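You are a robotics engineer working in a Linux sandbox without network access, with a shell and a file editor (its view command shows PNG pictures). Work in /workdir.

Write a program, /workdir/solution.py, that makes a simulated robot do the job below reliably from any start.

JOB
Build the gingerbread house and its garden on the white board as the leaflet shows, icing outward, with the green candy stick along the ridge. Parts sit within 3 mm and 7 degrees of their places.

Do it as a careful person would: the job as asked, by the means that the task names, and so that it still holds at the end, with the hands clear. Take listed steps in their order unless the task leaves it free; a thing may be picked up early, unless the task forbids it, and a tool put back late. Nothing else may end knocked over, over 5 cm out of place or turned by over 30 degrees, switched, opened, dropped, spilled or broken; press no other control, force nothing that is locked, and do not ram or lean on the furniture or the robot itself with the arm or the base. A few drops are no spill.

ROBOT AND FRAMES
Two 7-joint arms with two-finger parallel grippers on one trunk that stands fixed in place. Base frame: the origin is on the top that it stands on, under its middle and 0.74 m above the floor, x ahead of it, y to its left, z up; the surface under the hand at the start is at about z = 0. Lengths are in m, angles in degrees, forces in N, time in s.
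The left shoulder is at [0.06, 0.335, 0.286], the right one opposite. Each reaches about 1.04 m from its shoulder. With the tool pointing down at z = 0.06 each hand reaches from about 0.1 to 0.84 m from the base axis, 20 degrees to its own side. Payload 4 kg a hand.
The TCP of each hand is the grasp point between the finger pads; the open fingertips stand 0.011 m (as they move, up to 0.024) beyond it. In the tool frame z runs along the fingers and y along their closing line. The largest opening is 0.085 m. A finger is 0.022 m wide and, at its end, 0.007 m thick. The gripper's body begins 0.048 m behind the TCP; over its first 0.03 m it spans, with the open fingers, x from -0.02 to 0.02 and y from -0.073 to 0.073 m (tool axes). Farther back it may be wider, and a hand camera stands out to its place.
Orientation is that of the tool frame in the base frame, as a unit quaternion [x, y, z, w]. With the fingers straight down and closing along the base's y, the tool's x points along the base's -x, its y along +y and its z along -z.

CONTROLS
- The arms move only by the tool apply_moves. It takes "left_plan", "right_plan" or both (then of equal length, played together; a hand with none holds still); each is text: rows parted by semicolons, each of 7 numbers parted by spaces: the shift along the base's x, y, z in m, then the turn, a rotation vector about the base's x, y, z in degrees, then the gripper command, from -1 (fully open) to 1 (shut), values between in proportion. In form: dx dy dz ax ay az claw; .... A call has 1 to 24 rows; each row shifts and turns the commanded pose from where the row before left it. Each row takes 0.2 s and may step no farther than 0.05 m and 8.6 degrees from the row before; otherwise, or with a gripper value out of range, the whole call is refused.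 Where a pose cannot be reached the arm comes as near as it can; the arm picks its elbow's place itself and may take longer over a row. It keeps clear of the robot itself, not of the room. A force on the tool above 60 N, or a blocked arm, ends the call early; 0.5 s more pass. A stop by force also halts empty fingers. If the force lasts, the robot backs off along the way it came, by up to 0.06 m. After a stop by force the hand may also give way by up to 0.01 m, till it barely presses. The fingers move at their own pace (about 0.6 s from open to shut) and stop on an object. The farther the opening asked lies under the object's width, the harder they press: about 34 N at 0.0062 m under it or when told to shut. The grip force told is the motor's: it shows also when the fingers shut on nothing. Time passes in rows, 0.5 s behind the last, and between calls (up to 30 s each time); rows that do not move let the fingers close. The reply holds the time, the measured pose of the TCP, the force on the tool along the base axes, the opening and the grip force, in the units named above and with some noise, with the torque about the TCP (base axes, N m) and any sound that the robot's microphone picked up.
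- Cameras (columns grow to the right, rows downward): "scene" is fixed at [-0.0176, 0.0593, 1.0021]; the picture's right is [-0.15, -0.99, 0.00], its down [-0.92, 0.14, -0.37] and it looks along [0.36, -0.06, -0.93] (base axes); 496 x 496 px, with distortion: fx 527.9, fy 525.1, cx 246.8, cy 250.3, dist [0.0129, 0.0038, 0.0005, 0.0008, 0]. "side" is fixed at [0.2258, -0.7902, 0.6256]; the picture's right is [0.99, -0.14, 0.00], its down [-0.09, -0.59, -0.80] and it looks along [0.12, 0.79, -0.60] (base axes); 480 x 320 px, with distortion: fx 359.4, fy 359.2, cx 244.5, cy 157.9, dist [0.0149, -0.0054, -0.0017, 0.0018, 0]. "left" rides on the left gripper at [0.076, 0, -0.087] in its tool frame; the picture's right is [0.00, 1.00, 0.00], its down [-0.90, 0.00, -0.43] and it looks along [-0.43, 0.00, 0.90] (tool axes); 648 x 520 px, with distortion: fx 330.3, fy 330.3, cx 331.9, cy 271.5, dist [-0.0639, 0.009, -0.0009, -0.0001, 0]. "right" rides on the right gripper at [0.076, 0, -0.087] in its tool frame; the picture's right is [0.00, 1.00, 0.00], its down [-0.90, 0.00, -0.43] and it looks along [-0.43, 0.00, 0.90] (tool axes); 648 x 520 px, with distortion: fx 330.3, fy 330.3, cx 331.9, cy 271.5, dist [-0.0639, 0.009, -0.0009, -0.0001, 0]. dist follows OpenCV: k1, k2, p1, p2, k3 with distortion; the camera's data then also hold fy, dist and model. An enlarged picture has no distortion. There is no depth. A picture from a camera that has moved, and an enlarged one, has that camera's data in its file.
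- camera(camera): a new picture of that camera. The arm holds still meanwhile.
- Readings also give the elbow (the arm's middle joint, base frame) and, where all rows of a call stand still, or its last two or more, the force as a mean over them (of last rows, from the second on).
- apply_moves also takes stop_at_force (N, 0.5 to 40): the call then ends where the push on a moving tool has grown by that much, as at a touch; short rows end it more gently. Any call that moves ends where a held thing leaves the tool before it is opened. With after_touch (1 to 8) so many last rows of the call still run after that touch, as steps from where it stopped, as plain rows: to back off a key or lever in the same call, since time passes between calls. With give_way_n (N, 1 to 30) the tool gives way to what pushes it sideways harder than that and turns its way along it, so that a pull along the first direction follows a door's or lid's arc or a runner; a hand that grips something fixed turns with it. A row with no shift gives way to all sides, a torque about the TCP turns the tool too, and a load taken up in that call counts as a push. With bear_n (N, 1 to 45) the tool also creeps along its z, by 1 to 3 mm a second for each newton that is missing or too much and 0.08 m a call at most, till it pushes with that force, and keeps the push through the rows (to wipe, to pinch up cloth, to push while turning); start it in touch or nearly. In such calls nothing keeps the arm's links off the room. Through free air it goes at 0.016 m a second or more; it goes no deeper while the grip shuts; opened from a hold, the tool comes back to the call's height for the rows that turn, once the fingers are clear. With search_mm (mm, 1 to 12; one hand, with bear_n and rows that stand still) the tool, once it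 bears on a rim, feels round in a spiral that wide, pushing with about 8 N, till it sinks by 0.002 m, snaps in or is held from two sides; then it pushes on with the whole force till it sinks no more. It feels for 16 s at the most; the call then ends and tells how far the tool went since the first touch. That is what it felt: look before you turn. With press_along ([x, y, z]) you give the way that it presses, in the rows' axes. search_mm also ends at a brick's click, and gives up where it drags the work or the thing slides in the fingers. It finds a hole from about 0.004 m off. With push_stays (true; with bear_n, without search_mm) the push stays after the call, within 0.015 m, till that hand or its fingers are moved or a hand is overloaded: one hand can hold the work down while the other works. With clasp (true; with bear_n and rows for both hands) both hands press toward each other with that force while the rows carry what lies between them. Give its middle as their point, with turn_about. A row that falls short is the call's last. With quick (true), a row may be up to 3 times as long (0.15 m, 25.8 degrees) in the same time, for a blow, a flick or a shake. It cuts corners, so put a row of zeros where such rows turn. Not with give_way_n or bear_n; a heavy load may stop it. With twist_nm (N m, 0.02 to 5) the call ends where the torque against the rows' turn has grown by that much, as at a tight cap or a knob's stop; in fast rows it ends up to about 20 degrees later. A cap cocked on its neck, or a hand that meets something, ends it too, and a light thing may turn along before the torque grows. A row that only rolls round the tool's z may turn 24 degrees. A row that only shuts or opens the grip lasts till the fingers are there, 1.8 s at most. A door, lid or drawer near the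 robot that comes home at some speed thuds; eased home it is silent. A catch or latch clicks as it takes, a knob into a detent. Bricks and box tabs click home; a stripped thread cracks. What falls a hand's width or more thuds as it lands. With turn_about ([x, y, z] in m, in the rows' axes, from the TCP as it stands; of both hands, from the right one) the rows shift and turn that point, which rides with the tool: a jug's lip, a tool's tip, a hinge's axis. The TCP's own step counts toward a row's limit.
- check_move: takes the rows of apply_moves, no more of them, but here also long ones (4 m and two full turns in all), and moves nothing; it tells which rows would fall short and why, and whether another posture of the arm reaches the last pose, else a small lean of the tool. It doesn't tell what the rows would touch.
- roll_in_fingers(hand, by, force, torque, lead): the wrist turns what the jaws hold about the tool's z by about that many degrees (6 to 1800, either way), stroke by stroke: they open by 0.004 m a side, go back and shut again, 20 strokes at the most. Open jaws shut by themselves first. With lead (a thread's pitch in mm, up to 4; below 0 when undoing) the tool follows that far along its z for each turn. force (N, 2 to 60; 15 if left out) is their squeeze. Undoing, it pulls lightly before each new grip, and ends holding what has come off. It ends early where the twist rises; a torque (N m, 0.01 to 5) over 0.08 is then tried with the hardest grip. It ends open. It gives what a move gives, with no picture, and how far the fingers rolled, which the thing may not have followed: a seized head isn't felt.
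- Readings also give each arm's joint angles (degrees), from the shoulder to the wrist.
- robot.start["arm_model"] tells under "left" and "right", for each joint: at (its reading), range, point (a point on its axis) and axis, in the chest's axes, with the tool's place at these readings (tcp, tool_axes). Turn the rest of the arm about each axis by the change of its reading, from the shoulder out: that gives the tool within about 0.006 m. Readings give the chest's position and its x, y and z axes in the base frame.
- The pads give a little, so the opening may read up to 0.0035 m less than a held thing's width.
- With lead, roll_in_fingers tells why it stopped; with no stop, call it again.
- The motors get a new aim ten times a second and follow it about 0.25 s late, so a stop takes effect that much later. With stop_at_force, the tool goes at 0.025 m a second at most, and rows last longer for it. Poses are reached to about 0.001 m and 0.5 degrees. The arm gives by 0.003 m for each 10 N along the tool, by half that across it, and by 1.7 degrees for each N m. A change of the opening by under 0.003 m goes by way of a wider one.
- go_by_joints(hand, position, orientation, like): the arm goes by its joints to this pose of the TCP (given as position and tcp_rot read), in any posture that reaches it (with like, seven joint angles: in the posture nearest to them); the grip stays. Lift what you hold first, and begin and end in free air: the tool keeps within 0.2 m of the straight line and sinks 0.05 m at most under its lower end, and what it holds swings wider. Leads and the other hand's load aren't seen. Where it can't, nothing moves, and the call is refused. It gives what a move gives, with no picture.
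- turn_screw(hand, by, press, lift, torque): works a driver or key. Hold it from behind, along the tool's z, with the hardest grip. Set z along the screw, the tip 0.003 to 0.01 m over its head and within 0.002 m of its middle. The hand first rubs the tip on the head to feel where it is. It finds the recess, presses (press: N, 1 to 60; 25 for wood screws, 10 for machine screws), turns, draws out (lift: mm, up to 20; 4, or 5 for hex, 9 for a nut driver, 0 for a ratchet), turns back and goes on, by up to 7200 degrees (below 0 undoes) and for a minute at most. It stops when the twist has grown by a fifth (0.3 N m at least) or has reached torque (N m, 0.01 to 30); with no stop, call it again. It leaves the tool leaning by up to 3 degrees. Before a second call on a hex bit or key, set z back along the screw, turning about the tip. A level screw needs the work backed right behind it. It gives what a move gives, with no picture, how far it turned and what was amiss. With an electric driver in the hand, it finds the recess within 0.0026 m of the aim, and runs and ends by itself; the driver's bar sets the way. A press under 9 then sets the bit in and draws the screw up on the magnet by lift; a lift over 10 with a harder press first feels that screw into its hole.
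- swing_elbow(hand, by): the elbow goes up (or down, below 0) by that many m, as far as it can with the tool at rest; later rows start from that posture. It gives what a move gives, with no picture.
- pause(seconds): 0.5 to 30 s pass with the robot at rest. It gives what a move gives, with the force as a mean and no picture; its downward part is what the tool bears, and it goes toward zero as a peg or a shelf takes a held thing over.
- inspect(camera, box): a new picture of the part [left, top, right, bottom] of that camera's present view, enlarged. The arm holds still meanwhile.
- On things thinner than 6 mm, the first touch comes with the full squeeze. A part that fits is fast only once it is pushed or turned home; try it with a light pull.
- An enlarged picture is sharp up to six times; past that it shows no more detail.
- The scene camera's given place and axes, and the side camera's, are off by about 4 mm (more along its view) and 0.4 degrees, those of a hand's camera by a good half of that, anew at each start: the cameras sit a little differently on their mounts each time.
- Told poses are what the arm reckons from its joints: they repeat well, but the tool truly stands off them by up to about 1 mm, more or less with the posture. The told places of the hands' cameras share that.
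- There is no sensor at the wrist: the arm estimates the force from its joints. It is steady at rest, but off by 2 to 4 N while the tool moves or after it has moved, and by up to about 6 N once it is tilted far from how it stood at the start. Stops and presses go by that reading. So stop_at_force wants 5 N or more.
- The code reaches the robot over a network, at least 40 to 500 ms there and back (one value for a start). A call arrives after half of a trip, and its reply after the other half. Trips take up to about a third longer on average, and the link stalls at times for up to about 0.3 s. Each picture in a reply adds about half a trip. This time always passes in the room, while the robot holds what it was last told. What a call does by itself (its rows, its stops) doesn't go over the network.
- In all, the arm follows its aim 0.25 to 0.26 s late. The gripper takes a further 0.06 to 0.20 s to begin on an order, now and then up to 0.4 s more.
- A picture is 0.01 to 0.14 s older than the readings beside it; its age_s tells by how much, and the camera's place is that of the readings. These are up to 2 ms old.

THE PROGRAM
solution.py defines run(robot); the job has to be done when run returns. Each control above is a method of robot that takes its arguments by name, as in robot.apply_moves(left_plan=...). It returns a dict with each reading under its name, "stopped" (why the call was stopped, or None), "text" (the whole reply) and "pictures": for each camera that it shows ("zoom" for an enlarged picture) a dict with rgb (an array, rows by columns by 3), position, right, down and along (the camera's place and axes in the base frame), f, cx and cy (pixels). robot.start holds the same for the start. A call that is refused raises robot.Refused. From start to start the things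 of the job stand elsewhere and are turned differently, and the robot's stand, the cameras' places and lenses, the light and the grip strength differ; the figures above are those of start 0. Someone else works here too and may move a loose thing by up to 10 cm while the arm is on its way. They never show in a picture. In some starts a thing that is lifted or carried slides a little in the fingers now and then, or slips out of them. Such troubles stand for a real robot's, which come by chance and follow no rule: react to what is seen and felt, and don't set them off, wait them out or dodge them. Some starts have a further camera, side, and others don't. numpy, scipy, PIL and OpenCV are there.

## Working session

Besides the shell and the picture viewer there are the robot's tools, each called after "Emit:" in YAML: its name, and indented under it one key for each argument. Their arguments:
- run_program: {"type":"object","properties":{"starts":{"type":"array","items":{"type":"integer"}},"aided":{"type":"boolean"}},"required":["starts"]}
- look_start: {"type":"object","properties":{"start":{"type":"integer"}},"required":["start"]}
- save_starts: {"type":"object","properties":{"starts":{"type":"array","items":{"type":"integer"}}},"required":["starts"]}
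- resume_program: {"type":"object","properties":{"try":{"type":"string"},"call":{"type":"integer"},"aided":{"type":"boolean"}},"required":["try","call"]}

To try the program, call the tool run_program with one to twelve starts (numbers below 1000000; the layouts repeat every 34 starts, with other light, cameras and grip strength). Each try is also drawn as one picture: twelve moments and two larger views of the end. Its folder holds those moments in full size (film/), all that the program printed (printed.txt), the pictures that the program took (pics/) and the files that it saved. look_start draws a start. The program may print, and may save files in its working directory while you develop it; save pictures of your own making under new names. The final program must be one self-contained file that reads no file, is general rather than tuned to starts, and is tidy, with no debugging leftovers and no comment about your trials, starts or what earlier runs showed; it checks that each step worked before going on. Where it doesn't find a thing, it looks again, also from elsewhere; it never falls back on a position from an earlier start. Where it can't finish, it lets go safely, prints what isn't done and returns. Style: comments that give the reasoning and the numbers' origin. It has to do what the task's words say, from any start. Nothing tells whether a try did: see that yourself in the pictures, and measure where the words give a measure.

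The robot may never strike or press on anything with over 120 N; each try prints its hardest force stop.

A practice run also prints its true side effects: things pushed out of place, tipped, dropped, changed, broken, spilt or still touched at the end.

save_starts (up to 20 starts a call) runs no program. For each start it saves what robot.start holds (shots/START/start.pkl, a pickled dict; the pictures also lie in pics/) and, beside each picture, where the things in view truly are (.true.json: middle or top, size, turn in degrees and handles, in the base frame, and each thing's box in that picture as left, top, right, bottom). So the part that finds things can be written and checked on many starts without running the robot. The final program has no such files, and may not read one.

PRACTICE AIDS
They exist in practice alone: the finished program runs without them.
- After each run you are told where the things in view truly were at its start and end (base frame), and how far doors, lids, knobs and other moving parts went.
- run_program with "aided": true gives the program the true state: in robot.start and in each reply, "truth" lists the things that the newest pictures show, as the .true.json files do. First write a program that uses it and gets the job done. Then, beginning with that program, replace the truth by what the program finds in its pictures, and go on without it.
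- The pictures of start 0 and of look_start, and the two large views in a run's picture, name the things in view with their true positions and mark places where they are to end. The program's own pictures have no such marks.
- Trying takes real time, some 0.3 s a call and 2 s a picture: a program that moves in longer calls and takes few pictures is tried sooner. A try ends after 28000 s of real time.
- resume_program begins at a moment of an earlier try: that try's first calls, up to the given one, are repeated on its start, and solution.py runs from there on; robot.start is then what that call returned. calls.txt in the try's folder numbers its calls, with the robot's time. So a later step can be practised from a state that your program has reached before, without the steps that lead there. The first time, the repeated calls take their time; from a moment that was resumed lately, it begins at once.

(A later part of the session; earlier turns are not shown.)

```bash
cd /workdir && cat src/k_job.py
```

```text
# ---------------------------------------------------------------- the job

def faces_camera(part):
    """Whether this is a plate that is held across, by its side edges, so that the hand's camera sees its face."""
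    sight = unit(apply(part.local, part.shape.middle) - HAND_CAMERA[:3, 3])
    return part.kind not in LYING and abs(part.local[1, 0]) > 0.7 and abs(sight @ part.local[:3, 1]) > 0.25


def sidesteps(part, seat):
    """Where a part is tried in turn, off its aim in its own axes. The chamfers catch it from about 1.5 mm away."""
    if seat.hole:
        # Candy is measured anew after a miss, so every fourth try is straight again.
        triples = [arc(0, 0, radius, start, start + 240, 3) for radius, start in ((2.2, 0), (2.2, 60), (4, 30), (4, 90))]
        return [(0, 0, 0)] + [(x, y, 0) for triple in triples for x, y in [(0, 0)] + triple]
    if part.kind in LYING:
        return [(0, 0, 0)]
    if part.kind == "roof" and seat.base == "board":
        return [(0, 0, 0), (0, 0, 1.5), (0, 0, -1.5), (1.2, 0, 0), (-1.2, 0, 0), (0, 0, 3)]
    return [(0, y, 0) for y in (0, 0.9, -0.9, 1.8, -1.8)]


class Job(Survey):

    def take(self, part, stop):
        """Grips the part where it stands or lies, or in the other hand, and frees it."""
        arm, grasp, holder = stop.arm, stop.grasp, part.base if part.base in self.room.arms else None
        if not holder:
            part.put(stop.T, part.base)
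        self.travel(arm, stop.before, grasp.opening(True))
        view = self.look(arm)
        if part.base and not holder:
            self.locate(part.base, view, bare=not any(part.seat in seats for seats in STEPS))
        seated = part.seat and part.base and (part.kind in LYING or any(near(part.local, T, 1.5, 3) for T in part.seat.poses))
        if seated and part.seat.hole:
            part.local = rooted(part)
        least = 0.25 if seated else 0.55  # gingerbread hardly stands out from a rack's wood
        if self.refit([view], slotted(part) if seated else adrift(part, 2, 1) if holder else resting(part, 2, 1), least, FINE if seated else COARSE) < least:
            if not holder:
                part.lose()
            raise Failed("it isn't where it was")
        target = part.T @ grasp.T
        if not near(arm.T @ shift(z=BACK), target, 12, 12):
            raise Failed("it lies differently than it seemed from afar")
        stopped = (self.slide(arm, target @ shift(z=8 - BACK), target @ shift(z=-6), pace=5, stop_at_force=10)
                   or self.slide(arm, target, pace=3, stop_at_force=10))
        print(" at", step(arm.T, target).round(1))
        if not near(arm.T, target, 3, 2.5):
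            self.back_off(arm)
            raise Failed(f"the fingers didn't get there: {stopped}")
        if not self.grip(arm, part, grasp):
            closed = arm.width
            self.fingers(arm, grasp.opening(True))
            self.back_off(arm)
            raise Failed(f"the fingers closed to {closed:.1f} mm")

        # The pads square the part and centre it.
        out, error = self.room.way_out(part.seat), step(inv(grasp.T), inv(arm.T) @ part.T)
        part.local, part.base, part.seat = moved(inv(grasp.T), error * (1, 0, 1, 0, 1, 0)), arm, None
        arm.load, arm.held_width, arm.held_grip = part, arm.width, arm.grip
        part.done, part.slid, part.false_alarms = False, not seated, 0
        if holder:
            holder.load = None
            self.fingers(holder, holder.held_width + 8)
            self.back_off(holder)
        elif self.slide(arm, shift(*out) @ arm.T, pace=5, stop_at_force=20):
            arm.load = None
            part.lose()
            self.fingers(arm, grasp.opening(False))
            self.back_off(arm)
            raise Failed("it doesn't come free")

    def slide_of(self, arm, view):
        """Measures how far a plate that faces the hand's camera has slid along its height, and takes that into account.

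        The view errs by up to 1.5 mm and 2.5 degrees, and doesn't tell the plate's distance.
        """
        part, before, tries = arm.load, arm.load.local, []
        for slide in (0, 5, -5, 10, -10):
            part.local = before @ shift(z=slide)
            support, length = self.fit([view], [(part, part.local @ shift(z=18), (0.2, 0.02, 3, 3, 0.5, 1))], FINE).of[part]
            tries.append((support, part.local) if length > 50 else (0.85 * (slide == 0), before))  # the house may hide it
            if tries[-1][0] > 0.94:
                break
        support, found = max(tries, key=lambda item: item[0])
        _, _, slide, lean, _, _ = step(np.eye(4), inv(before) @ found)
        part.slid = support < 0.8 - 0.15 * part.false_alarms
        part.local = before if part.slid else found if abs(lean) > 3 else before @ shift(z=slide * (abs(slide) > 2))
        print(" slide", round(support, 2), round(length), step(np.eye(4), inv(before) @ found).round(1))
        return np.inf if part.slid else apart(before, part.local)[0]

    def still_held(self, arm, view, allowed):
        """Whether the hand's own camera shows the part in the fingers as expected, within allowed mm.

        Mostly it sees the part edge on, or from above; that tells of a slide, but doesn't measure it.
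        """
        part, before, candy = arm.load, arm.load.local, arm.load.kind in LYING
        if faces_camera(part):
            return self.slide_of(arm, view) < np.inf
        support, length = self.fit([view], [gripped(part, 1, 2.5 if candy else 1)], FINE).of[part]
        pads = shift(z=15)
        distance, angle = apart(pads, part.local @ inv(before) @ pads)
        allowed += candy + part.false_alarms
        part.local = before
        part.slid = length > 20 and (support < 0.6 - 0.2 * part.false_alarms or distance > allowed
                                     or angle > allowed * (4 if candy or arm.held_width > 20 else 1.3))
        print(" held", round(support, 2), round(length), round(distance, 1), round(angle, 1), part.slid)
        return not part.slid

    def rocked(self, part, view):
        """The pose in the tool at which the hand's camera finds a cane; that tells the hook's turn to 1.5 degrees."""
        held = part.local
        self.fit([view], [(part, pose(held[:3, :3], (0, 0, 17)), (1, 1, 1, 4, 4, 8))], (4,) + FINE)
        support = self.refit([view], gripped(part, 1, 2.5), 0, FINE[1:])
        found, part.local = part.local, held
        print("  rocked", round(support, 2), step(np.eye(4), inv(held) @ found).round(1))
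        return found if support > 0.75 else held

    def gauge(self, part, views):
        """Fits a held part to views from two sides, and tells how well they support it."""
        before = part.local
        # A search over a wide range can stray, so it has to do better than the pose that was expected.
        expected = self.refit(views, gripped(part, 1, 2), 0) + 0.02, part.local
        part.local = before
        for _ in range(2):
            self.refit(views, gripped(part, 5, 8), 0, COARSE[:3])
        searched = self.refit(views, gripped(part, 1, 2), 0), part.local
        support, part.local = max(expected, searched, key=lambda item: item[0])
        return support

    def cross_check(self, part, base, own):
        """Measures candy that is held over a hole, with the other hand's camera too; tells whether that worked.

        The own camera can't tell how far away the foot is. Both views are set right by the board or rack in them.
        """
        arm, before = part.base, part.local
        other, shaft = self.room.other(arm), apply(part.T, grid([0], [0], range(0, 41, 10)))
        sight = unit((shaft[0] - own.T[:3, 3]) * (1, 1, 0))
        try:
            side = self.visit([other], shaft, 330, OBLIQUE, liking=lambda ways: 0.4 + 0.6 * np.abs(np.cross(ways, sight)[:, 2]))
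        except NoWay:
            return False
        side = self.align(self.closer(side, shaft[0], 100), base, bare=True)
        self.park(other)
        if self.gauge(part, [side, own]) < 0.75:
            part.local = before
            return False
        print(" crossed", step(before, part.local).round(1))
        part.slid, arm.held_width = False, arm.width
        return True

    def measure_load(self, arm):
        """Holds the part up to the scene camera, which measures it from the side against a finger."""
        part, before = arm.load, arm.load.local
        for q in self.room.showings(arm, self.scene)[:30:10]:
            self.travel(arm, q)
            own = self.look(arm)
            side = self.closer(self.scene, apply(part.T, part.shape.middle), part.shape.radius + 35)
            side.arm, side.tool, side.width = arm, arm.T, arm.width
            fingers = self.fit([side], [], COARSE, [side], (5, 5, 3, 0.05, 0.05, 0.2)).support()
            print("  fingers", np.round(fingers, 2))
            self.gauge(part, [side, own])
            if fingers[0] > 0.6 and self.refit([side, own], gripped(part, 1, 1), 0, FINE, shaky=[side],
                                               sigma=(1, 1, 2, 0, 0, 0.2)) > 0.75:
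                middle = shift(*part.shape.middle)
                part.slid, part.false_alarms = False, (part.false_alarms + 1) * near(before @ middle, part.local @ middle, 1.5, 3)
                arm.held_width = arm.width
                print(" measured", step(before @ shift(*part.shape.middle), part.local @ shift(*part.shape.middle)).round(1))
                return
            part.local = before
        raise Failed("it can't be made out in the fingers")

    def aim(self, part, stop, height=0.0, aside=(0, 0, 0)):
        """The tool's pose that holds the part this high over its seat, and aside of it in the part's own axes."""
        over = self.room.frame(stop.seat) @ shift(*-height * stop.seat.way) @ stop.release
        return over @ stop.place @ shift(*aside) @ inv(part.local)

    def shortfall(self, part, stop):
        """How far the part has still to go into its seat; a roof is measured at its holes."""
        point = vec(0, 0, 36.7 * (part.kind == "roof"))
        way = self.room.frame(stop.seat)[:3, :3] @ stop.seat.way
        return (apply(self.aim(part, stop) @ part.local, point) - apply(part.T, point)) @ way

    def line_up(self, part, stop, aside):
        """Brings the part to 2 mm before its seat. The arm stops up to 1 mm off; each step takes out what the last one left."""
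        way = self.room.frame(stop.seat)[:3, :3] @ stop.seat.way
        for height in (9, 5.5, 2, 4, 2):
            target = self.aim(part, stop, stop.seat.depth + height, aside)
            if self.slide(stop.arm, target, pace=3, stop_at_force=7) or not near(stop.arm.T, target, 3, 2.5):
                print("  early stop", height)
                return False
            miss = step(part.T, target @ part.local)[:3]
            if height == 2 and np.linalg.norm(np.cross(miss, way)) < 0.5:
                break
        print("  line", np.round(aside, 1), miss.round(1))
        return True

    def point_hook(self, part, stop, view):
        """Turns a cane in its hole until the hook points the right way, or as far as there is room for the hand."""
        arm, foot = stop.arm, shift(*part.T[:3, 3])
        error = step(arm.T @ self.rocked(part, view), self.room.frame(stop.seat) @ stop.place)[5]
        fingers, fixed = Solids(gripper_boxes(stop.grasp.opening(False))), Solids(self.room.furniture())
        for angle in np.sign(error) * np.arange(abs(error), 2.5, -2):
            target = foot @ turn(z=angle) @ inv(foot) @ arm.T
            leaving = np.array([target @ shift(z=-d) for d in (0, 15, 30, BACK)])
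            if fingers.gaps(leaving[:, None] @ fingers.T, fixed).min() > 1 and self.reaches(arm, [arm.T, target, leaving[-1]]):
                print("  hook", round(error, 1), round(angle, 1))
                self.slide(arm, target, pace=1, stop_at_force=7)
                return

    def push(self, part, stop, aside):
        """Lowers the part from there, and tells whether it went home.

        Gingerbread is held so lightly that it slides in the fingers when it meets a rim, and the hand goes on.
        """
        arm, seat = stop.arm, stop.seat
        enough = max(seat.depth - 9, 3) if part.kind in LYING else 3  # from this near, it drops home when it is let go
        if faces_camera(part):
            # The fingers are close to the foot here, so it must not slide far: a first push only tries the slot.
            guided = seat.depth - stop.release[2, 3]
            enough = guided - 3.5
            self.slide(arm, self.aim(part, stop, guided - 5.5, aside), pace=2.5, stop_at_force=7)
            if self.slide_of(arm, self.look(arm)) > 2 and self.shortfall(part, stop) > enough:
                return False
        self.slide(arm, self.aim(part, stop, -1, aside), pace=2.5 if seat.depth < 30 else 4, stop_at_force=7)
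        view, short = self.look(arm), self.shortfall(part, stop)
        print(" in", round(short, 1), step(arm.T, self.aim(part, stop)).round(1))
        if part.kind == "roof" and seat.base == "board":
            # A roof that lies on the lugs only rocks between the pads; the view tells its gap to 0.6 mm.
            held = part.local
            self.locate(self.room.things["board"], view)
            support = self.refit([view], (part, pose(held[:3, :3], (0, 0, 15)), (1, 0.3, 1, 2, 1, 1)), 0)
            short, part.local = self.shortfall(part, stop), held
            print("  gap", round(short, 1))
            return support > 0.6 and short < 1.5
        home = self.still_held(arm, view, 3.5) and self.shortfall(part, stop) < enough
        if seat.hole and part.kind == "cane" and home:
            self.point_hook(part, stop, view)
        return home

    def insert(self, part, stop, view):
        """Puts the part into its seat; after a miss it is tried a little to the side. Tells whether it is fully home."""
        arm, seat, asides = stop.arm, stop.seat, sidesteps(part, stop.seat)
        fingers, fixed = Solids(gripper_boxes(arm.width + 4)), Solids(self.room.furniture())
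        for _ in asides:
            # A cane that has turned between the pads lets them close: by 0.3 mm at 8 degrees.
            part.slid = part.kind in LYING and arm.width < arm.held_width - 0.25 or not self.still_held(arm, view, 1.6)
            checked = (seat.hole and (part.slid or part.misses or part.kind == "lollipop")
                       and self.cross_check(part, self.room.things[seat.base], view))
            if part.slid:
                raise Failed("it has slid in the fingers")
            aside = asides[part.misses % len(asides)]
            gap, gap_aside = (fingers.gaps(self.aim(part, stop, 0, a) @ fingers.T, fixed)[0] for a in ((0, 0, 0), aside))
            if gap < -1.5 or not near(arm.T, self.aim(part, stop, seat.depth + HOVER), 30, 25):
                raise Failed("it has shifted too far in the fingers")
            if gap_aside > min(gap - 1, 2.5):
                if self.line_up(part, stop, aside) and self.push(part, stop, aside):
                    return True
                # Halfway down a cross slot it can't fall any more, and mostly drops home once it is let go.
                if seat.depth > 50 and self.shortfall(part, stop) < 35:
                    return False
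                way = self.room.frame(seat)[:3, :3] @ seat.way
                self.slide(arm, shift(*way * (self.shortfall(part, stop) - seat.depth - HOVER)) @ arm.T, pace=5)
                view = self.look(arm)
                # Seen edge on, the slide of an upright plate can't be ruled out.
                part.slid = not faces_camera(part) and (part.slid or part.kind not in LYING and part.kind != "roof")
                if seat.hole:
                    part.slid = not checked and part.misses % 4 == 0 and (part.misses > 0 or part.kind == "lollipop")
            part.misses += 1
            if part.slid:
                break
        raise Failed("it didn't go in")

    def leave(self, part, stop):
        arm, seat, base = stop.arm, stop.seat, self.room.things.get(stop.seat.base)
        self.travel(arm, stop.before)
        view = self.look(arm)
        if base:
            self.locate(base, view, bare=stop.place[2, 3] <= 0 and seat.depth < 30)
        home = self.insert(part, stop, view)
        arm.load, part.local, part.base, part.seat, part.slid, part.misses = None, stop.place, base, seat, False, 0
        self.fingers(arm, stop.grasp.opening(False))
        self.back_off(arm)
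        self.verify(part, self.look(arm), home)

    def verify(self, part, view, went_home):
        """Makes sure that a part which was let go sits in its seat; from further sides, while that isn't clear."""
        place, base, middle = part.local, part.base, shift(*part.shape.middle)
        views = [self.align(view, base) if base else view]

        def sits():
            """The job allows 3 mm and 7 degrees. Sideways the seat holds the part; there, more is an error of sight.
            Candy leans as far as its hole lets it, some 3 degrees, whatever is done."""
            error = step(place @ middle, part.local @ middle)
            free = place[:3, 2] if part.kind == "stick" else part.seat.way
            print(" verify", len(views), error.round(1))
            if part.seat.hole:
                return near(place, part.local, 2.4, 12) and abs(error[5]) < 5
            return abs(error[:3] @ free) < 2.4 and np.linalg.norm(error[:3]) < 3.8 and np.linalg.norm(error[3:]) < 6

        least = 0.8 if base is self.room.things["board"] else 0.3  # gingerbread hardly stands out from a rack's wood
        if not (base and went_home and self.refit(views, slotted(part), least) > least and sits()):
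            for _ in range(2):
                part.local, normal, last = place, part.T[:3, 0 if part.kind == "stick" else 1], views[-1].T[:3, 2]
                view = self.visit(self.room.arms, outline_points(part), 210, OBLIQUE + (0, 15, 30), without=[part],
                                  liking=lambda sight: (0.5 + 0.5 * np.abs(sight @ normal)) * (1 - (sight @ last).clip(0) ** 4))
                views.append(self.align(view, base) if base else view)
                tries = []
                for height in (0, 10, 30):
                    part.local = shift(*-part.seat.way * height) @ place
                    tries.append((self.refit(views, adrift(part, 3, 4), 0, COARSE if tries else FINE), part.local))
                    if tries[-1][0] > 0.9:
                        break
                support, part.local = max(tries, key=lambda item: item[0])
                if support > 0.8:
                    break
            if support < 0.6:
                part.local = place
                part.lose()
                raise Failed("it isn't where it was let go")
            if part.seat.hole and near(place, part.local, 8, 90) and abs(step(place, part.local)[2]) < 3:
                part.local = rooted(part)
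                self.refit(views, slotted(part), 0)
        if sits():
            part.done = any(part.seat in seats for seats in STEPS)
            if part.kind not in LYING:
                part.local = place

    def install(self, seat, parts):
        """Fills the seat with one of the parts. After any trouble, it plans anew from what is then known."""
        room, surprised = self.room, False
        parts = [part for part in parts if not part.done]
        for _ in range(14):
            stop = None
            try:
                for arm in room.arms:
                    if arm.load and arm.load.slid:
                        self.measure_load(arm)
                if surprised or all(part.lost for part in parts):
                    self.look_over()
                if all(part.lost for part in parts):
                    self.find(parts[0])
                    parts[0].done = parts[0].seat is seat and any(near(parts[0].local, T, 2.4, 6) for T in seat.poses)
                    if parts[0].done:
                        return True
                cost, part, stops = room.choose([part for part in parts if not part.lost], seat)
                print("plan", seat.name, round(cost, 1), [(s.task, s.arm.name, s.seat and s.seat.name) for s in stops][1:],
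                      stops[0].grasp.width, stops[0].grasp.T[:3, 2].round(2), apply(stops[0].grasp.T, vec(0, 0, 24)).round())
                parts, surprised = [part], False
                for stop in stops:
                    if stop.task == "take":
                        self.take(part, stop)
                    elif stop.task == "offer":
                        self.travel(stop.arm, stop.before)
                    elif stop.task == "leave":
                        self.leave(part, stop)
                    if stop.task == "leave" or part.slid:
                        break
                if part.done:
                    return True
            except Failed as trouble:
                print(f"!! {seat.name}: {trouble}")
                if isinstance(trouble, NoWay) and surprised:
                    if parts[0].base not in room.arms or not self.put_down(parts[0].base):
                        return False
                surprised = not parts[0].slid
                if stop and surprised and not parts[0].lost:
                    room.setbacks.append((stop.arm, stop.T @ stop.grasp.T))
        return False

    def review(self):
        """Looks at the whole board from two sides; later steps could have disturbed what was built before."""
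        board, parts = self.room.things["board"], [part for part in self.room.parts if part.done]
        points, seen = np.array([apply(p.T, p.shape.middle) for p in parts]), {}
        for side in (1, -1):
            best = board.T[:3, :3] @ unit(vec(0.5 * side, 0.6, -1))
            view = self.visit(self.room.arms, points, 280, (-15, 0, 15, 30, 45, 60), without=parts,
                              liking=lambda sight: (sight @ best).clip(0) ** 3)
            self.locate(board, view)
            fit = self.fit([view], [standing(board, 0.5)], FINE[2:])
            for part in parts:
                share, length = fit.of[part]
                if length > 30 and share >= seen.get(part, (0, None))[0]:
                    seen[part] = share, view
            print("review", [(p.kind[:6], round(fit.of[p][0], 2), round(fit.of[p][1])) for p in parts])
        for part, (share, view) in seen.items():
            if share < 0.5:
                part.done = False
                self.verify(part, view, True)

    def put_down(self, arm):
        """Leaves what the arm holds where it is safe: in an opening of a rack, or just over a free spot of the table."""
        room, part = self.room, arm.load
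        held = [Grasp(inv(part.local), arm.held_width, 0)]
        seats = [seat for seat in room.spare_seats(part) if seat.base not in ("board", None)]
        for spot in room.free_spots(part):
            poses = [T @ pose(part.T[:3, :3], (0, 0, 0)) @ shift(*-part.shape.middle) for T in spun(spot, 8)]
            seats.append(Seat("the table", part.kind, [shift(z=-apply(T, part.shape.corners)[:, 2].min()) @ T for T in poses],
                              0, releases=[shift(z=2), shift(z=15)], base=None))
        for seat in seats:
            for _, (stop,) in sorted(room.placings(part, seat, seat.poses, held), key=lambda plan: plan[0])[:2]:
                try:
                    self.leave(part, stop)
                except Failed as trouble:
                    print(f"putting the {part.kind} down: {trouble}")
                if not arm.load:
                    return True
        return False

    def open_seats(self):
        filled = [part.seat for part in self.room.parts if part.done]
        return [left for seats in STEPS for left in [[seat for seat in seats if seat not in filled]] if left]

    def build(self):
        """Takes the leaflet's steps in their order; a step that fails ends the job, since later ones rest on it."""
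        for _ in range(2):
            for seats in self.open_seats():
                for seat, parts in self.room.order(seats):
                    if not self.install(seat, parts):
                        return
            try:
                self.review()
            except Failed as trouble:
                print(f"checking the house: {trouble}")
            if not self.open_seats():
                return

    def clear(self):
        """Empties the hands and takes them away."""
        for arm in sorted(self.room.arms, key=lambda arm: arm.T[2, 3]):
            try:
                if arm.load:
                    self.put_down(arm)
                self.park(arm)
            except Failed as trouble:
                print(f"clearing the {arm.name} hand: {trouble}")


def run(robot):
    job = Job(robot)
    try:
        job.survey()
        job.build()
    except Failed as trouble:
        print(f"stopped: {trouble}")
    job.clear()
    left = [seat.name for seats in job.open_seats() for seat in seats]
    print("not done: " + ", ".join(left) if left else "the house and its garden are built")
```

```bash
cd /workdir && cat src/j_survey.py
```

```text
# ---------------------------------------------------------------- finding the things

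def standing(thing, spread):
    """A thing on the table, for fit: it may be off by spread mm. The arm errs by 0.5 mm and 0.1 degrees."""
    return thing, thing.local, (spread, spread, 0.6, 0.1, 0.1, spread / 4)


def adrift(part, distance, angle):
    """A part that may be off in any direction."""
    return part, part.local @ shift(*part.shape.middle), (distance,) * 3 + (angle,) * 3


def resting(part, distance, angle):
    """A part that lies on something: it may be off along that, but not into it."""
    return part, shift(*apply(part.local, part.shape.middle)), (distance, distance, 0.4, 0.5, 0.5, angle)


def slotted(part):
    """A part in a slot or hole: 0.5 mm of play lets it shift and lean a little."""
    if part.kind in LYING and abs(part.T[2, 2]) < 0.7:  # nothing holds the stick lengthwise on the ridge
        return part, part.local @ shift(*part.shape.middle), (0.5, 0.5, 2.0, 0.5, 0.5, 0)
    if part.kind in LYING:
        return part, part.local, (0.4, 0.4, 0.2, 2.0, 2.0, 8.0 * (part.kind == "cane"))
    return part, part.local, (0.4, 0.4, 0.5 if part.kind == "roof" else 0.1, 1.0, 0.1, 0.5)


def rooted(part):
    """The pose of candy in a hole, with its foot at the bottom of that; the pictures only show its top well."""
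    foot = part.seat.poses[0][:3, 3]
    lean = np.cross(part.local[:3, 2], unit(apply(part.local, vec(0, 0, 65)) - foot))
    return pose((turn(*np.degrees(lean)) @ part.local)[:3, :3], foot)


def gripped(part, distance, angle):
    """A part between the pads: it can slide along them and turn about their closing line. Held by its
    narrow or round sides, it can also rock."""
    closing = np.abs(part.local[1, :3])
    rocking = 0.15 if part.base.held_width < 20 else max(3.0, 0.7 * angle * (part.kind in LYING))
    return (part, pose(part.local[:3, :3], (0, 0, 15)),
            np.r_[0.15 + distance * (1 - closing), rocking + angle * closing])


def outline_points(thing):
    """A dozen points on a thing, to tell how much of it is in sight."""
    corners = thing.shape.corners
    return apply(thing.T, corners[np.linspace(0, len(corners) - 1, 12).astype(int)])


def over(base, point, margin=0):
    """Whether the point is over the board or a rack."""
    return (np.abs(apply(inv(base.T), point)[:2]) < base.shape.corners.max(0)[:2] + margin).all()


def settled(part, T, heights):
    """The pose in which the part lies flat at one of these heights, if that is what T was measured as; else T."""
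    T, middle = level(T) if part.kind in ROUND and abs(T[2, 2]) < 0.7 else T, shift(*part.shape.middle)
    for lying, height in itertools.product(LYING.get(part.kind, FLAT), heights):
        ground = T @ inv(lying)
        rest = flat(*ground[:2, 3], yaw_of(ground), height) @ lying
        if near(rest @ middle, T @ middle, 3, 6):
            return rest
    return T


OBLIQUE = (-45, -30, -15, 45, 60, 75)  # tilts of the hand that give a view from 30 to 60 degrees off the vertical


class Survey(Hands):

    def search(self, view):
        pole = [(vec(-15 - 0.14 * z, 0, z), 70 if z < 120 else 25) for z in range(40, 700, 15)]
        return Search(view, pole + [s for arm in self.room.arms if arm is not view.arm for s in arm.spheres()])

    def spot(self, search, thing, last=None):
        """Puts the thing where it fits the picture best, and tells how well; 1 is enough to be sure of it.

        If its last pose is given, it is looked for within the 10 cm by which someone may have moved it.
        """
        leaflet, found = thing.kind == "leaflet", [(0.0, thing.T)]

        def allowed(places):
            yaw = np.radians(places[:, 2])
            normals = np.c_[0.866 * np.sin(yaw), -0.866 * np.cos(yaw), np.full(len(yaw), 0.5)]
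            seen = (unit(search.view.T[:3, 3] - places * (1, 1, 0)) * normals).sum(1) > (0.45 if leaflet else -1)
            if last is None:
                return seen
            return seen & (np.linalg.norm(places[:, :2] - last[:2, 3], axis=1) < 140) & (np.cos(yaw - np.radians(yaw_of(last))) > 0.3)

        for score, place in search.best(probes_for(thing, self.room.on(thing)), 30 if leaflet else 20, 5, allowed):
            thing.put(flat(*place, REST_HEIGHT[thing.kind]))
            support = self.fit([search.view], [standing(thing, 20)], (5, 5, 3, 2, 1)).support()[0]
            found.append((score + 0.5 * support if leaflet else (score + 2 * support) / 2.3, thing.T))
        merit, T = max(found, key=lambda item: item[0])
        thing.put(T)
        return merit

    def overviews(self, distance):
        """Pictures of the table, for as long as more are wanted: the scene camera's, then the hands' from above."""
        for arm in sorted(self.room.arms, key=lambda arm: arm.T[2, 3]):
            if arm.T[2, 3] < 220 and self.reaches(arm, [arm.T, shift(z=70) @ arm.T]):
                self.slide(arm, shift(z=70) @ arm.T)
            self.park(arm)
        yield self.look("scene")
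        for x, y in ((420, 0), (300, 350), (300, -350), (120, 150), (120, -150)):
            try:
                yield self.visit(self.room.arms, vec((x, y, 0)), distance, without=self.room.known())
            except NoWay as trouble:
                print(trouble)

    def find_furniture(self):
        room, away = self.room, flat(5000, 0, 0)
        for kind in ("board", "large rack", "small rack", "leaflet"):
            room.things[kind] = thing = Thing(kind, away)
            room.parts += [Thing(part, T, thing, rack_seat(kind, part, T)) for part, T in RACK_PLACES.get(kind, [])]
        best = {thing: (0.0, away) for thing in room.things.values()}
        for view in self.overviews(560):
            search = self.search(view)
            for thing in sorted(best, key=lambda thing: best[thing][0] < 1):
                if best[thing][0] < 1:
                    best[thing] = max(best[thing], (self.spot(search, thing), thing.T), key=lambda item: item[0])
                    thing.put(best[thing][1])
                    print("found", thing.kind, round(best[thing][0], 2), thing.T[:2, 3].round(), round(yaw_of(thing.T)))
                if best[thing][0] >= 1:
                    search.cover([thing] + room.on(thing))
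            if min(merit for merit, _ in best.values()) >= 1:
                return
        for thing, (merit, _) in best.items():
            if merit < 0.6:
                raise Failed(f"the {thing.kind} can't be found")

    def examine(self, arms, base):
        """Measures the board or a rack from close above. From afar, it looks much the same from both ends."""
        for _ in range(3):
            view, tries = self.visit(arms, base.T[None, :3, 3], 300, without=self.room.parts), []
            for T in spun(base.T, 2):
                base.put(T)
                tries.append((self.fit([view], [standing(base, 10)], (8, 5, 3) + FINE).support()[0], base.T))
            print("examine", base.kind, [round(m, 2) for m, _ in tries])
            support, T = max(tries, key=lambda item: item[0])
            base.put(T)
            if support > 0.65:
                return view
            self.spot(self.search(view), base)
        raise Failed(f"the {base.kind} can't be made out")

    def survey(self):
        room = self.room
        rise = {arm: max(380 - arm.T[2, 3], 0) for arm in room.arms}
        plans = [self.plan(arm, [shift(z=z) @ arm.T for z in np.linspace(0, rise[arm], 6)]) for arm in room.arms]
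        self.call("apply_moves", **plans[0], **plans[1])
        self.find_furniture()
        room.unknown = []

        # Each hand looks at the board and at the nearer rack, which also tells how its camera sits.
        board, racks = room.things["board"], [room.things["large rack"], room.things["small rack"]]
        if sum(np.linalg.norm(a.chain.shoulder - r.T[:3, 3]) - np.linalg.norm(a.chain.shoulder - o.T[:3, 3])
               for a, r, o in zip(room.arms, racks, racks[::-1])) > 0:
            racks.reverse()
        for arm, rack in zip(room.arms, racks):
            views = [self.examine([arm], base) for base in (board, rack)]
            # A hand's camera sits about 2 mm and 0.25 degrees off its told place.
            fit = self.fit(views, [standing(board, 5), standing(rack, 5)], (5, 3) + FINE, views, (2, 2, 2, 0.3, 0.3, 0.3))
            arm.mount_error = small(fit.x[-6:])
            print("calibrated", arm.name, fit.x[-6:].round(2), np.round([fit.of[board][0], fit.of[rack][0]], 2))
        # What the hands have measured shows the scene camera's error, which is twice that.
        loose = [standing(base, 1) for base in [board] + racks] + [standing(room.things["leaflet"], 15)]
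        told = self.scene.T
        fit = self.fit([self.scene], loose, (8, 5, 3, 2, 1), [self.scene], (5, 5, 8, 0.5, 0.5, 0.5))
        self.scene_error = self.scene.T @ inv(told)
        print("scene", fit.x[-6:].round(1), [round(fit.of[t][0], 2) for t in room.things.values()], fit.x[[0, 1, 6, 7, 12, 13, 18, 19]].round(1))
        lollipop = Thing("lollipop", board.T)
        lollipop.lose()
        room.parts.append(lollipop)
        for view in self.overviews(450):
            if self.find_lollipop(lollipop, view):
                break

    def look_over(self):
        """Clears the scene camera's view, and finds again whatever of the board, racks and leaflet was moved."""
        search, strays = self.search(next(self.overviews(0))), []
        for thing in self.room.things.values():
            old = thing.T
            staying = self.fit([search.view], [standing(thing, 4)], COARSE[1:-1]).support()[0]
            self.spot(search, thing, old)
            support = self.fit([search.view], [standing(thing, 1)], COARSE[2:-1]).support()[0]
            print("over", thing.kind, round(staying, 2), round(support, 2), np.round(apart(old, thing.T)))
            if support > staying - 0.03 and not near(old, thing.T, *((25, 8) if thing.kind == "leaflet" else (9, 3))):
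                strays.append(thing)
            else:
                thing.put(old)
        for thing in strays:
            if thing.kind != "leaflet":
                view = self.visit(self.room.arms, thing.T[None, :3, 3], 300, without=self.room.parts)
                self.refit([view], standing(thing, 8), 0.6, COARSE)

    def locate(self, base, view, bare=False):
        """Measures the board or a rack anew in a hand's view; the arms' errors differ by 3 mm between postures.

        The parts on it help to find it, but lean a little; its openings are best measured bare.
        """
        if self.refit([view], standing(base, 3), 0.7, COARSE) < 0.7:
            raise Failed(f"the {base.kind} isn't where it was")
        if bare:
            self.refit([view], standing(base, 1), 0.7, FINE[1:], bare=True)

    def align(self, view, base, bare=False):
        """Corrects the view's pose by the board or rack in it, so that it can be used together with others."""
        before = base.local
        self.refit([view], (base, before, (2.5, 2.5, 2, 0.3, 0.3, 0.6)), 0.6, COARSE)
        if bare:
            self.refit([view], standing(base, 1), 0.7, FINE[1:], bare=True)
        correction, base.local = before @ inv(base.local), before
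        view.T, view.tool = correction @ view.T, correction @ view.tool
        return view

    def find_lollipop(self, part, view):
        """Finds the yellow head, on the table or on a rack, and then the white stick that leaves it."""
        search = self.search(view)
        for pixel, area in search.blobs("yellow")[:3]:
            base = next((t for t in self.room.bases() if over(t, view.on_level(pixel, t.T[2, 3] + 13))), None)
            head = view.on_level(pixel, 13 + (base.T[2, 3] if base else 0))
            if not 0.1 < area / (np.pi * (13 * view.f / apply(inv(view.T), head)[2]) ** 2) < 1.6:
                continue
            if view.f / apply(inv(view.T), head)[2] < 1:
                return self.find_lollipop(part, self.closer(view, head, 110))
            poses = [shift(*head) @ turn(z=yaw) @ turn(y=-tilt) @ shift(z=-67)
                     for tilt in (81, 180) for yaw in range(0, 360, 3)]
            stick = grid([0], [0], range(2, 50, 3))
            along = np.array([apply(T, stick) for T in poses])
            sideways = unit(np.cross(along[:, -1] - along[:, 0], along[:, 0] - view.T[:3, 3]))[:, None]
            light = [np.log(view.colours(view.project(along + d * sideways))[..., 2] + 8) for d in (0, -6, 6)]
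            ridge = (light[0] - np.maximum(light[1], light[2])).clip(-0.1, 0.3).mean(1)
            part.put(poses[ridge.argmax()])
            fit = self.fit([view], [(part, shift(*head), (3, 3, 1, 2, 2, 3))], (3, 1.5, 0.8, 0.5))
            print("lollipop", head.round(), ridge.max().round(2), part.T[:3, 2].round(2), fit.x.round(1), np.round(fit.of[part], 2))
            if fit.of[part][0] > 0.5:
                part.lost = False
                return True
        return False

    def strays(self, view):
        room = self.room
        bodies = [(thing.shape, thing.T) for thing in room.known()] + [(room.backdrop, np.eye(4))]
        if view.arm:
            bodies += [(shape(view.width), view.tool) for shape in (finger_pads, finger_bodies)]
        return Strays(self.search(view), bodies)

    def two_views(self, centre, distance, base):
        """Pictures of a spot from above and from some 45 degrees off that."""
        points, tilts = centre + grid((-15, 15), (-15, 15), (5,)), OBLIQUE + (0, 15, 30)
        first = self.visit(self.room.arms, points, distance, tilts, liking=lambda sight: -sight[:, 2] ** 3)
        way = unit(centre - first.T[:3, 3])
        second = self.visit(self.room.arms, points, distance, tilts,
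                            liking=lambda sight: (4 - 4 * sight @ way).clip(0, 1) * (-1.4 * sight[:, 2]).clip(0, 1))
        return [self.align(view, base) for view in (first, second)]

    def face_up(self, part, view):
        """A large plate has the same outline from both sides; the icing tells which one is seen."""
        middle = part.shape.middle
        points = apply(part.T, middle + grid(np.linspace(-0.5, 0.5, 25), [0], np.linspace(-0.4, 0.4, 25)) * 2 * middle[2])
        logs = np.log(view.colours(view.project(points)[None])[0] + 8)
        brown = logs[:, 0] - logs[:, 2]
        iced = (brown < 0.6 * np.percentile(brown, 70)).mean() > 0.03
        if iced != (apply(inv(part.T), view.T[:3, 3])[1] < 0):
            part.local = part.local @ turn(z=180)

    def likeliest(self, part, views, poses, distance, angle):
        """Fits the part from each of these poses; gives the best result's support, and its pose."""
        tries = []
        for T in poses:
            part.put(T)
            self.fit(views, [adrift(part, distance, angle)], COARSE[:3])
            share, length = self.fit(views, [adrift(part, 1, 2)], FINE[1:]).of[part]
            middle = apply(part.T, part.shape.middle)
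            sunk = any(over(base, middle) and middle[2] < base.T[2, 3] for base in self.room.bases())
            tries.append((share * min(length / (3 * part.shape.radius), 1) * (not sunk), part.T))
        print(" tries", part.kind, np.round([s for s, _ in tries], 2))
        return max(tries, key=lambda item: item[0], default=(0.0, part.T))

    def pose_in(self, part, views, centre, base):
        """The pose of a lost part near centre that these views support best, with that support."""
        room, middle = self.room, shift(*part.shape.middle)
        # It may stand in an opening, where hardly any bare ground shows behind it; else its silhouette tells its pose.
        standing_up = [room.frame(seat) @ T for seat, T in room.openings_near(part, centre)]
        outlined = [part.T] if np.linalg.norm(apply(part.T, part.shape.middle) - centre) < 15 else []
        for T in silhouettes([self.strays(view) for view in views], part.shape, centre)[1]:
            if not any(near(T @ middle, other @ middle, 3, 8) for other in standing_up + outlined):
                outlined += spun(T, 2 if part.kind == "door" else 1)
        support, T = self.likeliest(part, views, standing_up, 3, 6)
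        best = max((support + 0.03, T), self.likeliest(part, views, outlined, 3, 6), key=lambda item: item[0])
        if 0.45 < best[0] < 0.93:
            # Some of it fits. Most things end up lying flat, so all ways to do that are tried about there.
            x, y, z = apply(best[1], part.shape.middle)
            ground = base.T[2, 3] * (z > 15 and over(base, vec(x, y, z)))
            lying = [turn(z=yaw) @ T for T in LYING.get(part.kind, FLAT) for yaw in range(0, 360, 24)]
            lying = [shift(*(x, y, ground) - apply(T, part.shape.middle) * (1, 1, 0)) @ T for T in lying]
            best = max(best, self.likeliest(part, views, lying, 7, 6), key=lambda item: item[0])
        return best

    def make_out(self, part, centre):
        """Measures a lost part near centre, and tells whether it is there."""
        room, last, middle = self.room, part.T, shift(*part.shape.middle)
        base = min(room.bases(), key=lambda thing: np.linalg.norm(thing.T[:3, 3] - centre))
        views = self.two_views(centre, 170 + part.shape.radius, base)
        part.lost = False
        support, T = self.pose_in(part, views, centre, base)
        print(" made out", part.kind, round(support, 2), T[:3, 3].round(), T[2, :3].round(2))
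        if support < 0.75:
            part.put(last)
            part.lose()
            return False

        part.put(settled(part, T, (0, base.T[2, 3])), base if over(base, apply(T, part.shape.middle), 20) else None)
        if part.kind in ("wall", "door gable", "window gable", "roof"):
            self.face_up(part, max(views, key=lambda view: abs(unit(apply(inv(T @ middle), view.T[:3, 3]))[1])))
        for seat, place in sorted(room.openings_near(part, centre), key=lambda item: apart(room.frame(item[0]) @ item[1], part.T)[1] // 20):
            local = inv(room.frame(seat)) @ part.T
            error = (local - place)[:3, 3]
            if (np.linalg.norm(np.cross(error, seat.way)) < 3 and -3 < -error @ seat.way < seat.depth
                    and local[:3, 2] @ place[:3, 2] > 0.98):
                part.local = place if part.kind not in LYING and near(local, place, 2, 5) else local
                part.base, part.seat = room.things[seat.base], seat
                break
        return True

    def find(self, part):
        """Looks for a lost part: around its last place, in the openings there, and then all over the table."""
        last, tried = apply(part.T, part.shape.middle), []
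        nearby = self.closer(self.scene, last * (1, 1, 0), 250)
        for view in itertools.chain([nearby], self.overviews(450)):
            strays = self.strays(view)
            places = [place for place in strays.places(part.shape) if place[0] > -40]  # no hand gets behind the post
            places = sorted(places, key=lambda place: np.linalg.norm(place - last))[:6]
            rated = [(silhouettes([strays], part.shape, place)[0][0] + np.linalg.norm(place - last) / 500, place) for place in places]
            if view is nearby:  # it may have dropped straight into an opening, or lie hidden beside the house
                rated.append((1.2, last) if self.room.openings_near(part, last) else (2.5, vec(*last[:2], 30)))
            if part.kind == "lollipop" and self.find_lollipop(part, view):
                rated.append((0, apply(part.T, part.shape.middle)))
                part.lose()
            print(" strays", [(round(m, 1), p.round()) for m, p in rated])
            for misfit, place in sorted(rated, key=lambda item: item[0])[:3]:
                if misfit < 3 and all(np.linalg.norm(place - other) > 25 for other in tried):
                    tried.append(place)
                    try:
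                        if self.make_out(part, place):
                            return
                    except NoWay as trouble:
                        print(f"looking for the {part.kind}: {trouble}")
        raise NoWay("it can't be found")
```

```bash
cd /workdir && cat src/i_hands.py; cat runs/039_start330/out.txt | tail -30
```

```text
# ---------------------------------------------------------------- moving and looking

FINE = (2.5, 1.2, 0.7, 0.5)  # the rounds of a fit that starts within some 3 mm
COARSE = (8, 3, 1.5, 0.8, 0.5)  # and of one that starts within 15 mm


class Hands:
    """The robot's controls, with the room's model kept up to date."""

    def __init__(self, robot):
        self.robot, self.room = robot, Room(robot.start)
        self.scene, self.scene_error = None, np.eye(4)

    def call(self, control, **arguments):
        try:
            reply = getattr(self.robot, control)(**arguments)
        except self.robot.Refused as refusal:
            raise NoWay(f"{control} was refused: {refusal}")
        for arm in self.room.arms:
            if arm.name + "_position" in reply:
                arm.read(reply)
        return reply

    def watch(self, arm, alarmed):
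        """Makes sure after a move that the arm still has its load. A light grip can read as none, so the camera decides."""
        part, before = arm.load, arm.load.local
        if arm.grip > 15 and part.kind not in LYING and 2 < arm.width < 2 * PLATE:
            part.squash(1, (arm.width - 0.25) / (2 * PLATE))
            arm.held_width = arm.width
        gone = arm.width < arm.held_width - 2.5
        if not gone and arm.grip < min(1.2, arm.held_grip / 2) + 0.8 * alarmed:
            gone = self.refit([self.look(arm)], gripped(part, 3, 3), 0) < 0.6
            part.local, arm.held_grip = before, 0.0
        if gone:
            part.lose()
            arm.load = None
            raise Failed("it slipped out of the fingers")

    @staticmethod
    def plan(arm, poses):
        rows = [np.r_[step(a, b) * (0.001, 0.001, 0.001, 1, 1, 1), arm.claw] for a, b in zip(poses, poses[1:])]
        return {arm.name + "_plan": ";".join(" ".join(f"{value:.5f}" for value in row) for row in rows)}

    def play(self, arm, poses, **options):
        """Goes through the poses, a row each; tells why it stopped, if it did."""
        while len(poses) > 1:
            stopped = self.call("apply_moves", **self.plan(arm, poses[:25]), **options)["stopped"]
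            alarmed = "left the tool" in (stopped or "")
            if arm.load:
                self.watch(arm, alarmed)
            if stopped and not alarmed:
                return stopped
            nearest = 1 + np.argmin([sum(apart(arm.T, T)) for T in poses[1:25]])
            poses = [arm.T] + poses[nearest:] if alarmed else poses[24:]
        return None

    def slide(self, arm, *targets, pace=20.0, **options):
        """Goes in straight lines, pace mm a row. Steps count from the measured pose, so errors don't add up."""
        poses = [arm.T]
        for target in targets:
            start, (distance, angle) = poses[-1], apart(poses[-1], target)
            count = int(max(distance / pace, angle / 5)) + 1
            poses += [moved(start, step(start, target) * (k + 1) / count) for k in range(count)]
        return self.play(arm, poses, **options)

    def fingers(self, arm, opening):
        arm.claw = 1 - 2 * opening / 85
        self.play(arm, [arm.T, arm.T])

    def grip(self, arm, part, grasp):
        """Closes on the part, and tells whether it is there.

        The fingers press harder the further they are sent under its width: 1.6 mm give about 2 N, and 6 mm about
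        15 N. Gingerbread gets the least that holds it. Now and then the fingers meet it with the full squeeze all the
        same, and dent it down to the opening that was asked; so they go no deeper, and no more often, than needed.
        Sent under 6 mm they always come that way, so a plate is asked for no less than 6.2 mm.
        """
        opening, axis = arm.width, np.abs(grasp.T[:3, 1]).argmax()
        width = grasp.width * part.scale[axis]
        gentle = part.kind not in LYING and width > 6.4
        asked = max(min(grasp.width - 1.6, width - 1), 6.2) if gentle else max(width - 6, 0)
        for attempt in range(6 if asked == 6.2 else 4):
            if attempt:
                asked = max(min(asked - 0.3, arm.width - 1), 6.2)
                self.fingers(arm, opening)
            self.fingers(arm, asked)
            print(" grip", round(width, 1), round(asked, 1), round(arm.width, 1), arm.grip)
            if asked == 6.2 and arm.grip > 15:
                self.fingers(arm, 0)  # the plate is flattened now, and would fall out of that opening
            elif arm.width > width + 1 or gentle and arm.grip > 7.5:
                self.call("pause", seconds=2)  # now and then the fingers are late, or overshoot and come back
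                print(" paused", round(arm.width, 1), arm.grip)
            if arm.grip > (2.2 if asked == 6.2 else 1.1) or not gentle:
                break
        if not (max(width - 5, 2) < arm.width < width + 2 and arm.grip > 1.1):
            return False
        if gentle and asked > 6.2:
            part.squash(axis, arm.width / grasp.width)
        return True

    def back_off(self, arm):
        """Draws the open fingers straight back, slowly while they are beside the part."""
        self.slide(arm, arm.T @ shift(z=-10), arm.T @ shift(z=-BACK), pace=12)

    def reaches(self, arm, poses):
        """Asks the robot whether it can follow these poses from where it is."""
        chosen = [poses[k] for k in np.unique(np.linspace(0, len(poses) - 1, 25).round().astype(int))]
        try:
            return not self.call("check_move", **self.plan(arm, chosen)).get(f"{arm.name} hand would fall short")
        except NoWay:
            return False

    def by_joints(self, arm, goal):
        """In pieces of at most 50 degrees, so that the tool stays near the way that was found free."""
        for q in np.linspace(arm.q, goal, int(np.abs(goal - arm.q).max() / 50) + 2)[1:]:
            T = arm.chain.forward(q)[0][0]
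            reply = self.call("go_by_joints", hand=arm.name, position=(T[:3, 3] / 1000).tolist(),
                              orientation=Rotation.from_matrix(T[:3, :3]).as_quat().tolist(), like=q.tolist())
            if arm.load:
                self.watch(arm, bool(reply["stopped"]))
            if reply["stopped"]:
                raise Failed(f"the {arm.name} arm was stopped: {reply['stopped']}")

    def travel(self, arm, goal, opening=None):
        """Takes the arm to a posture on a free way. The other one is parked first, unless it holds something."""
        other = self.room.other(arm)
        if goal is not arm.parked and not other.load:
            self.park(other)
        if opening and opening < arm.width - 2:
            self.fingers(arm, opening)
        way = self.room.route(arm, arm.q, goal, arm.width, arm.load, self.room.furniture() + other.boxes(other.q))
        arm.trail += list(way[:-1])

        # Rows are much faster than go_by_joints. Each leg starts and ends slowly, so no corner is cut.
        postures = [arm.q]
        for a, b in zip(way, way[1:]):
            tools = arm.chain.forward(np.linspace(a, b, 21))[0]
            distance, angle = 20 * np.max([apart(*pair) for pair in zip(tools, tools[1:])], 0)
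            count = int(1.3 * max(distance / 48, angle / 8.2)) + 2
            part = np.arange(1, count + 1) / count
            postures += list(a + (part - 0.28 * np.sin(2 * np.pi * part) / (2 * np.pi))[:, None] * (b - a))
        poses = list(arm.chain.forward(np.array(postures))[0])
        if self.reaches(arm, poses):
            stopped = self.play(arm, poses)
            if stopped:
                raise Failed(f"the {arm.name} arm was stopped: {stopped}")
        else:
            for q in way[1:]:
                self.by_joints(arm, q)
        if not near(arm.T, poses[-1], 8, 3):
            raise Failed(f"the {arm.name} arm fell short")
        if opening and opening > arm.width + 1:
            self.fingers(arm, opening)

    def park(self, arm):
        if not near(arm.T, arm.chain.forward(arm.parked)[0][0], 20, 10):
            self.travel(arm, arm.parked)

    def look(self, source, box=None):
        """A picture from an arm's camera or from a named one; enlarged, if a box is given."""
        name = source if isinstance(source, str) else source.name
        reply = self.call("camera", camera=name) if box is None else self.call("inspect", camera=name, box=box)
        view = View(reply["pictures"][name if box is None else "zoom"], source)
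        if view.arm:
            source.follow(view.T)
            view.T, view.tool, view.width = view.T @ source.mount_error, source.T, source.width
        elif name == "scene":
            view.T = self.scene_error @ view.T
            self.scene = self.scene if box else view
        return view

    def closer(self, view, centre, radius):
        """An enlarged picture of a ball of this radius, by the camera that took the plain view."""
        seen = apply(inv(view.T), centre)
        half = np.minimum(view.f * radius / seen[2] * view.size / view.size[1], view.size / 2)
        middle = np.clip(view.pixels(seen), half, view.size - half)
        return self.look(view.source, [int(value) for value in np.r_[middle - half, middle + half]])

    def visit(self, arms, points, distance, tilts=(0, 15, 30), **wishes):
        """A picture of the points from the camera of one of these arms."""
        options = [(cost, arm, q) for arm in arms
                   for cost, q in self.room.viewpoints(arm, points, distance, tilts, **wishes)[:3]]
        for _, arm, q in sorted(options, key=lambda option: option[0]):
            try:
                self.travel(arm, q)
                return self.look(arm)
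            except NoWay as trouble:
                print(trouble)
        raise NoWay("no arm finds a place to look from")

    def fit(self, views, loose, widths, shaky=(), sigma=(), bare=False):
        """Fits things to the views and leaves them where they fit best.

        loose lists a thing, a frame on its base, and how far it may shift along and turn about that
        frame's axes (sigmas). The shaky views share an error of their pose, of about sigma; that is fitted
        too, by the finger pads in them. What stands on a thing counts with it, unless that is fitted bare.
        """
        things, known = [thing for thing, _, _ in loose], self.room.known()
        tracked = things + [t for t in known if t.base in things and t not in things and not bare]
        rest = [t for t in known if t not in tracked]
        before = [thing.local for thing in things]
        grippers = [[(shape(v.width), v.tool) for shape in (finger_pads, finger_bodies)] if v.arm else [] for v in views]
        for view, bodies in zip(views, grippers):
            bodies += [(gripper_shape(arm.width), arm.T) for arm in self.room.arms if arm.load and arm is not view.arm]

        def scene(x, k):
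            for i, (thing, frame, _) in enumerate(loose):
                thing.local = frame @ small(x[6 * i:6 * i + 6]) @ inv(frame) @ before[i]
            seen = inv(views[k].T @ small(x[-6:]) if views[k] in shaky else views[k].T)
            bodies = [(t.shape, t.T) for t in tracked] + grippers[k] + [(t.shape, t.T) for t in rest]
            return [(shape, seen @ T) for shape, T in bodies] + [(self.room.backdrop, seen)]

        sigmas = np.maximum(np.concatenate([s for _, _, s in loose] + [sigma]), 1e-3)
        fit = Fit(views, scene, len(tracked) + bool(shaky), sigmas, widths)
        scene(fit.x, 0)
        fit.of = {thing: fit.support(k) for k, thing in enumerate(tracked)}
        for view in shaky:
            view.T = view.T @ small(fit.x[-6:])
        return fit

    def refit(self, views, loose, least, widths=FINE, **options):
        """Fits one thing and tells how well the pictures support it. Under least, it is left as it was."""
        thing, before = loose[0], loose[0].local
        share, length = self.fit(views, [loose], widths, **options).of[thing]
        support = share * min(length / 25, 1)  # a few stray millimetres of edge prove nothing
        print("  refit", thing.kind, round(share, 2), round(length), step(before, thing.local).round(1))
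        if support < least:
            thing.local = before
        return support
 373   624 f148  held 1.0 74 0.7 0.1 False
 376   628 f149   refit board 1.0 372 [ 0.1  1.3 -0.6 -0.3  0.1  0.1]
 376   628 f150   refit fence 1.0 157 [ 0.5  0.2 -0.   0.2  0.   0.1]
 376   628 f150  verify 1 [ 0.5  0.2 -0.   0.2  0.   0.1]
 376   628 f150  verify 1 [ 0.5  0.2 -0.   0.2  0.   0.1]
 376   628 f150 Traceback (most recent call last):
  File "solution.py", line 2733, in run
    _run(robot)
    ~~~~^^^^^^^
  File "solution.py", line 2630, in run
    job.build()
    ~~~~~~~~~^^
  File "solution.py", line 2606, in build
    if not self.install(seat, parts):
           ~~~~~~~~~~~~^^^^^^^^^^^^^
  File "solution.py", line 2724, in <lambda>
    Job.install = lambda self, seat, parts: _install3(self, seat, parts) or bool(DROPS) and seat.kind in ("fence", "door", "tabbed tree", "pointed tree", "stick", "cane")
                                            ~~~~~~~~~^^^^^^^^^^^^^^^^^^^
  File "solution.py", line 2696, in _install2
    _save(self); return _install(self, *a)
    ~~~~~^^^^^^
  File "solution.py", line 2694, in _save
    _dump((self.room, self.scene, self.scene_error, _N[:2]), "state/%03d.pkl" % _N[1])
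    ~~~~~^^^^^^^^^^^^^^^^^^^^^^^^^^^^^^^^^^^^^^^^^^^^^^^^^^^^^^^^^^^^^^^^^^^^^^^^^^^^^
  File "solution.py", line 2657, in _dump
    p = _pk.Pickler(open(path, "wb")); p.persistent_id = lambda o: _ids.get(id(o)); p.dump(obj)
                                                                                    ~~~~~~^^^^^
_pickle.PicklingError: Can't pickle <class '<run_path>.Stop'>: import of module '<run_path>' failed

 376   628 f150 real 1283 cpu 167
```

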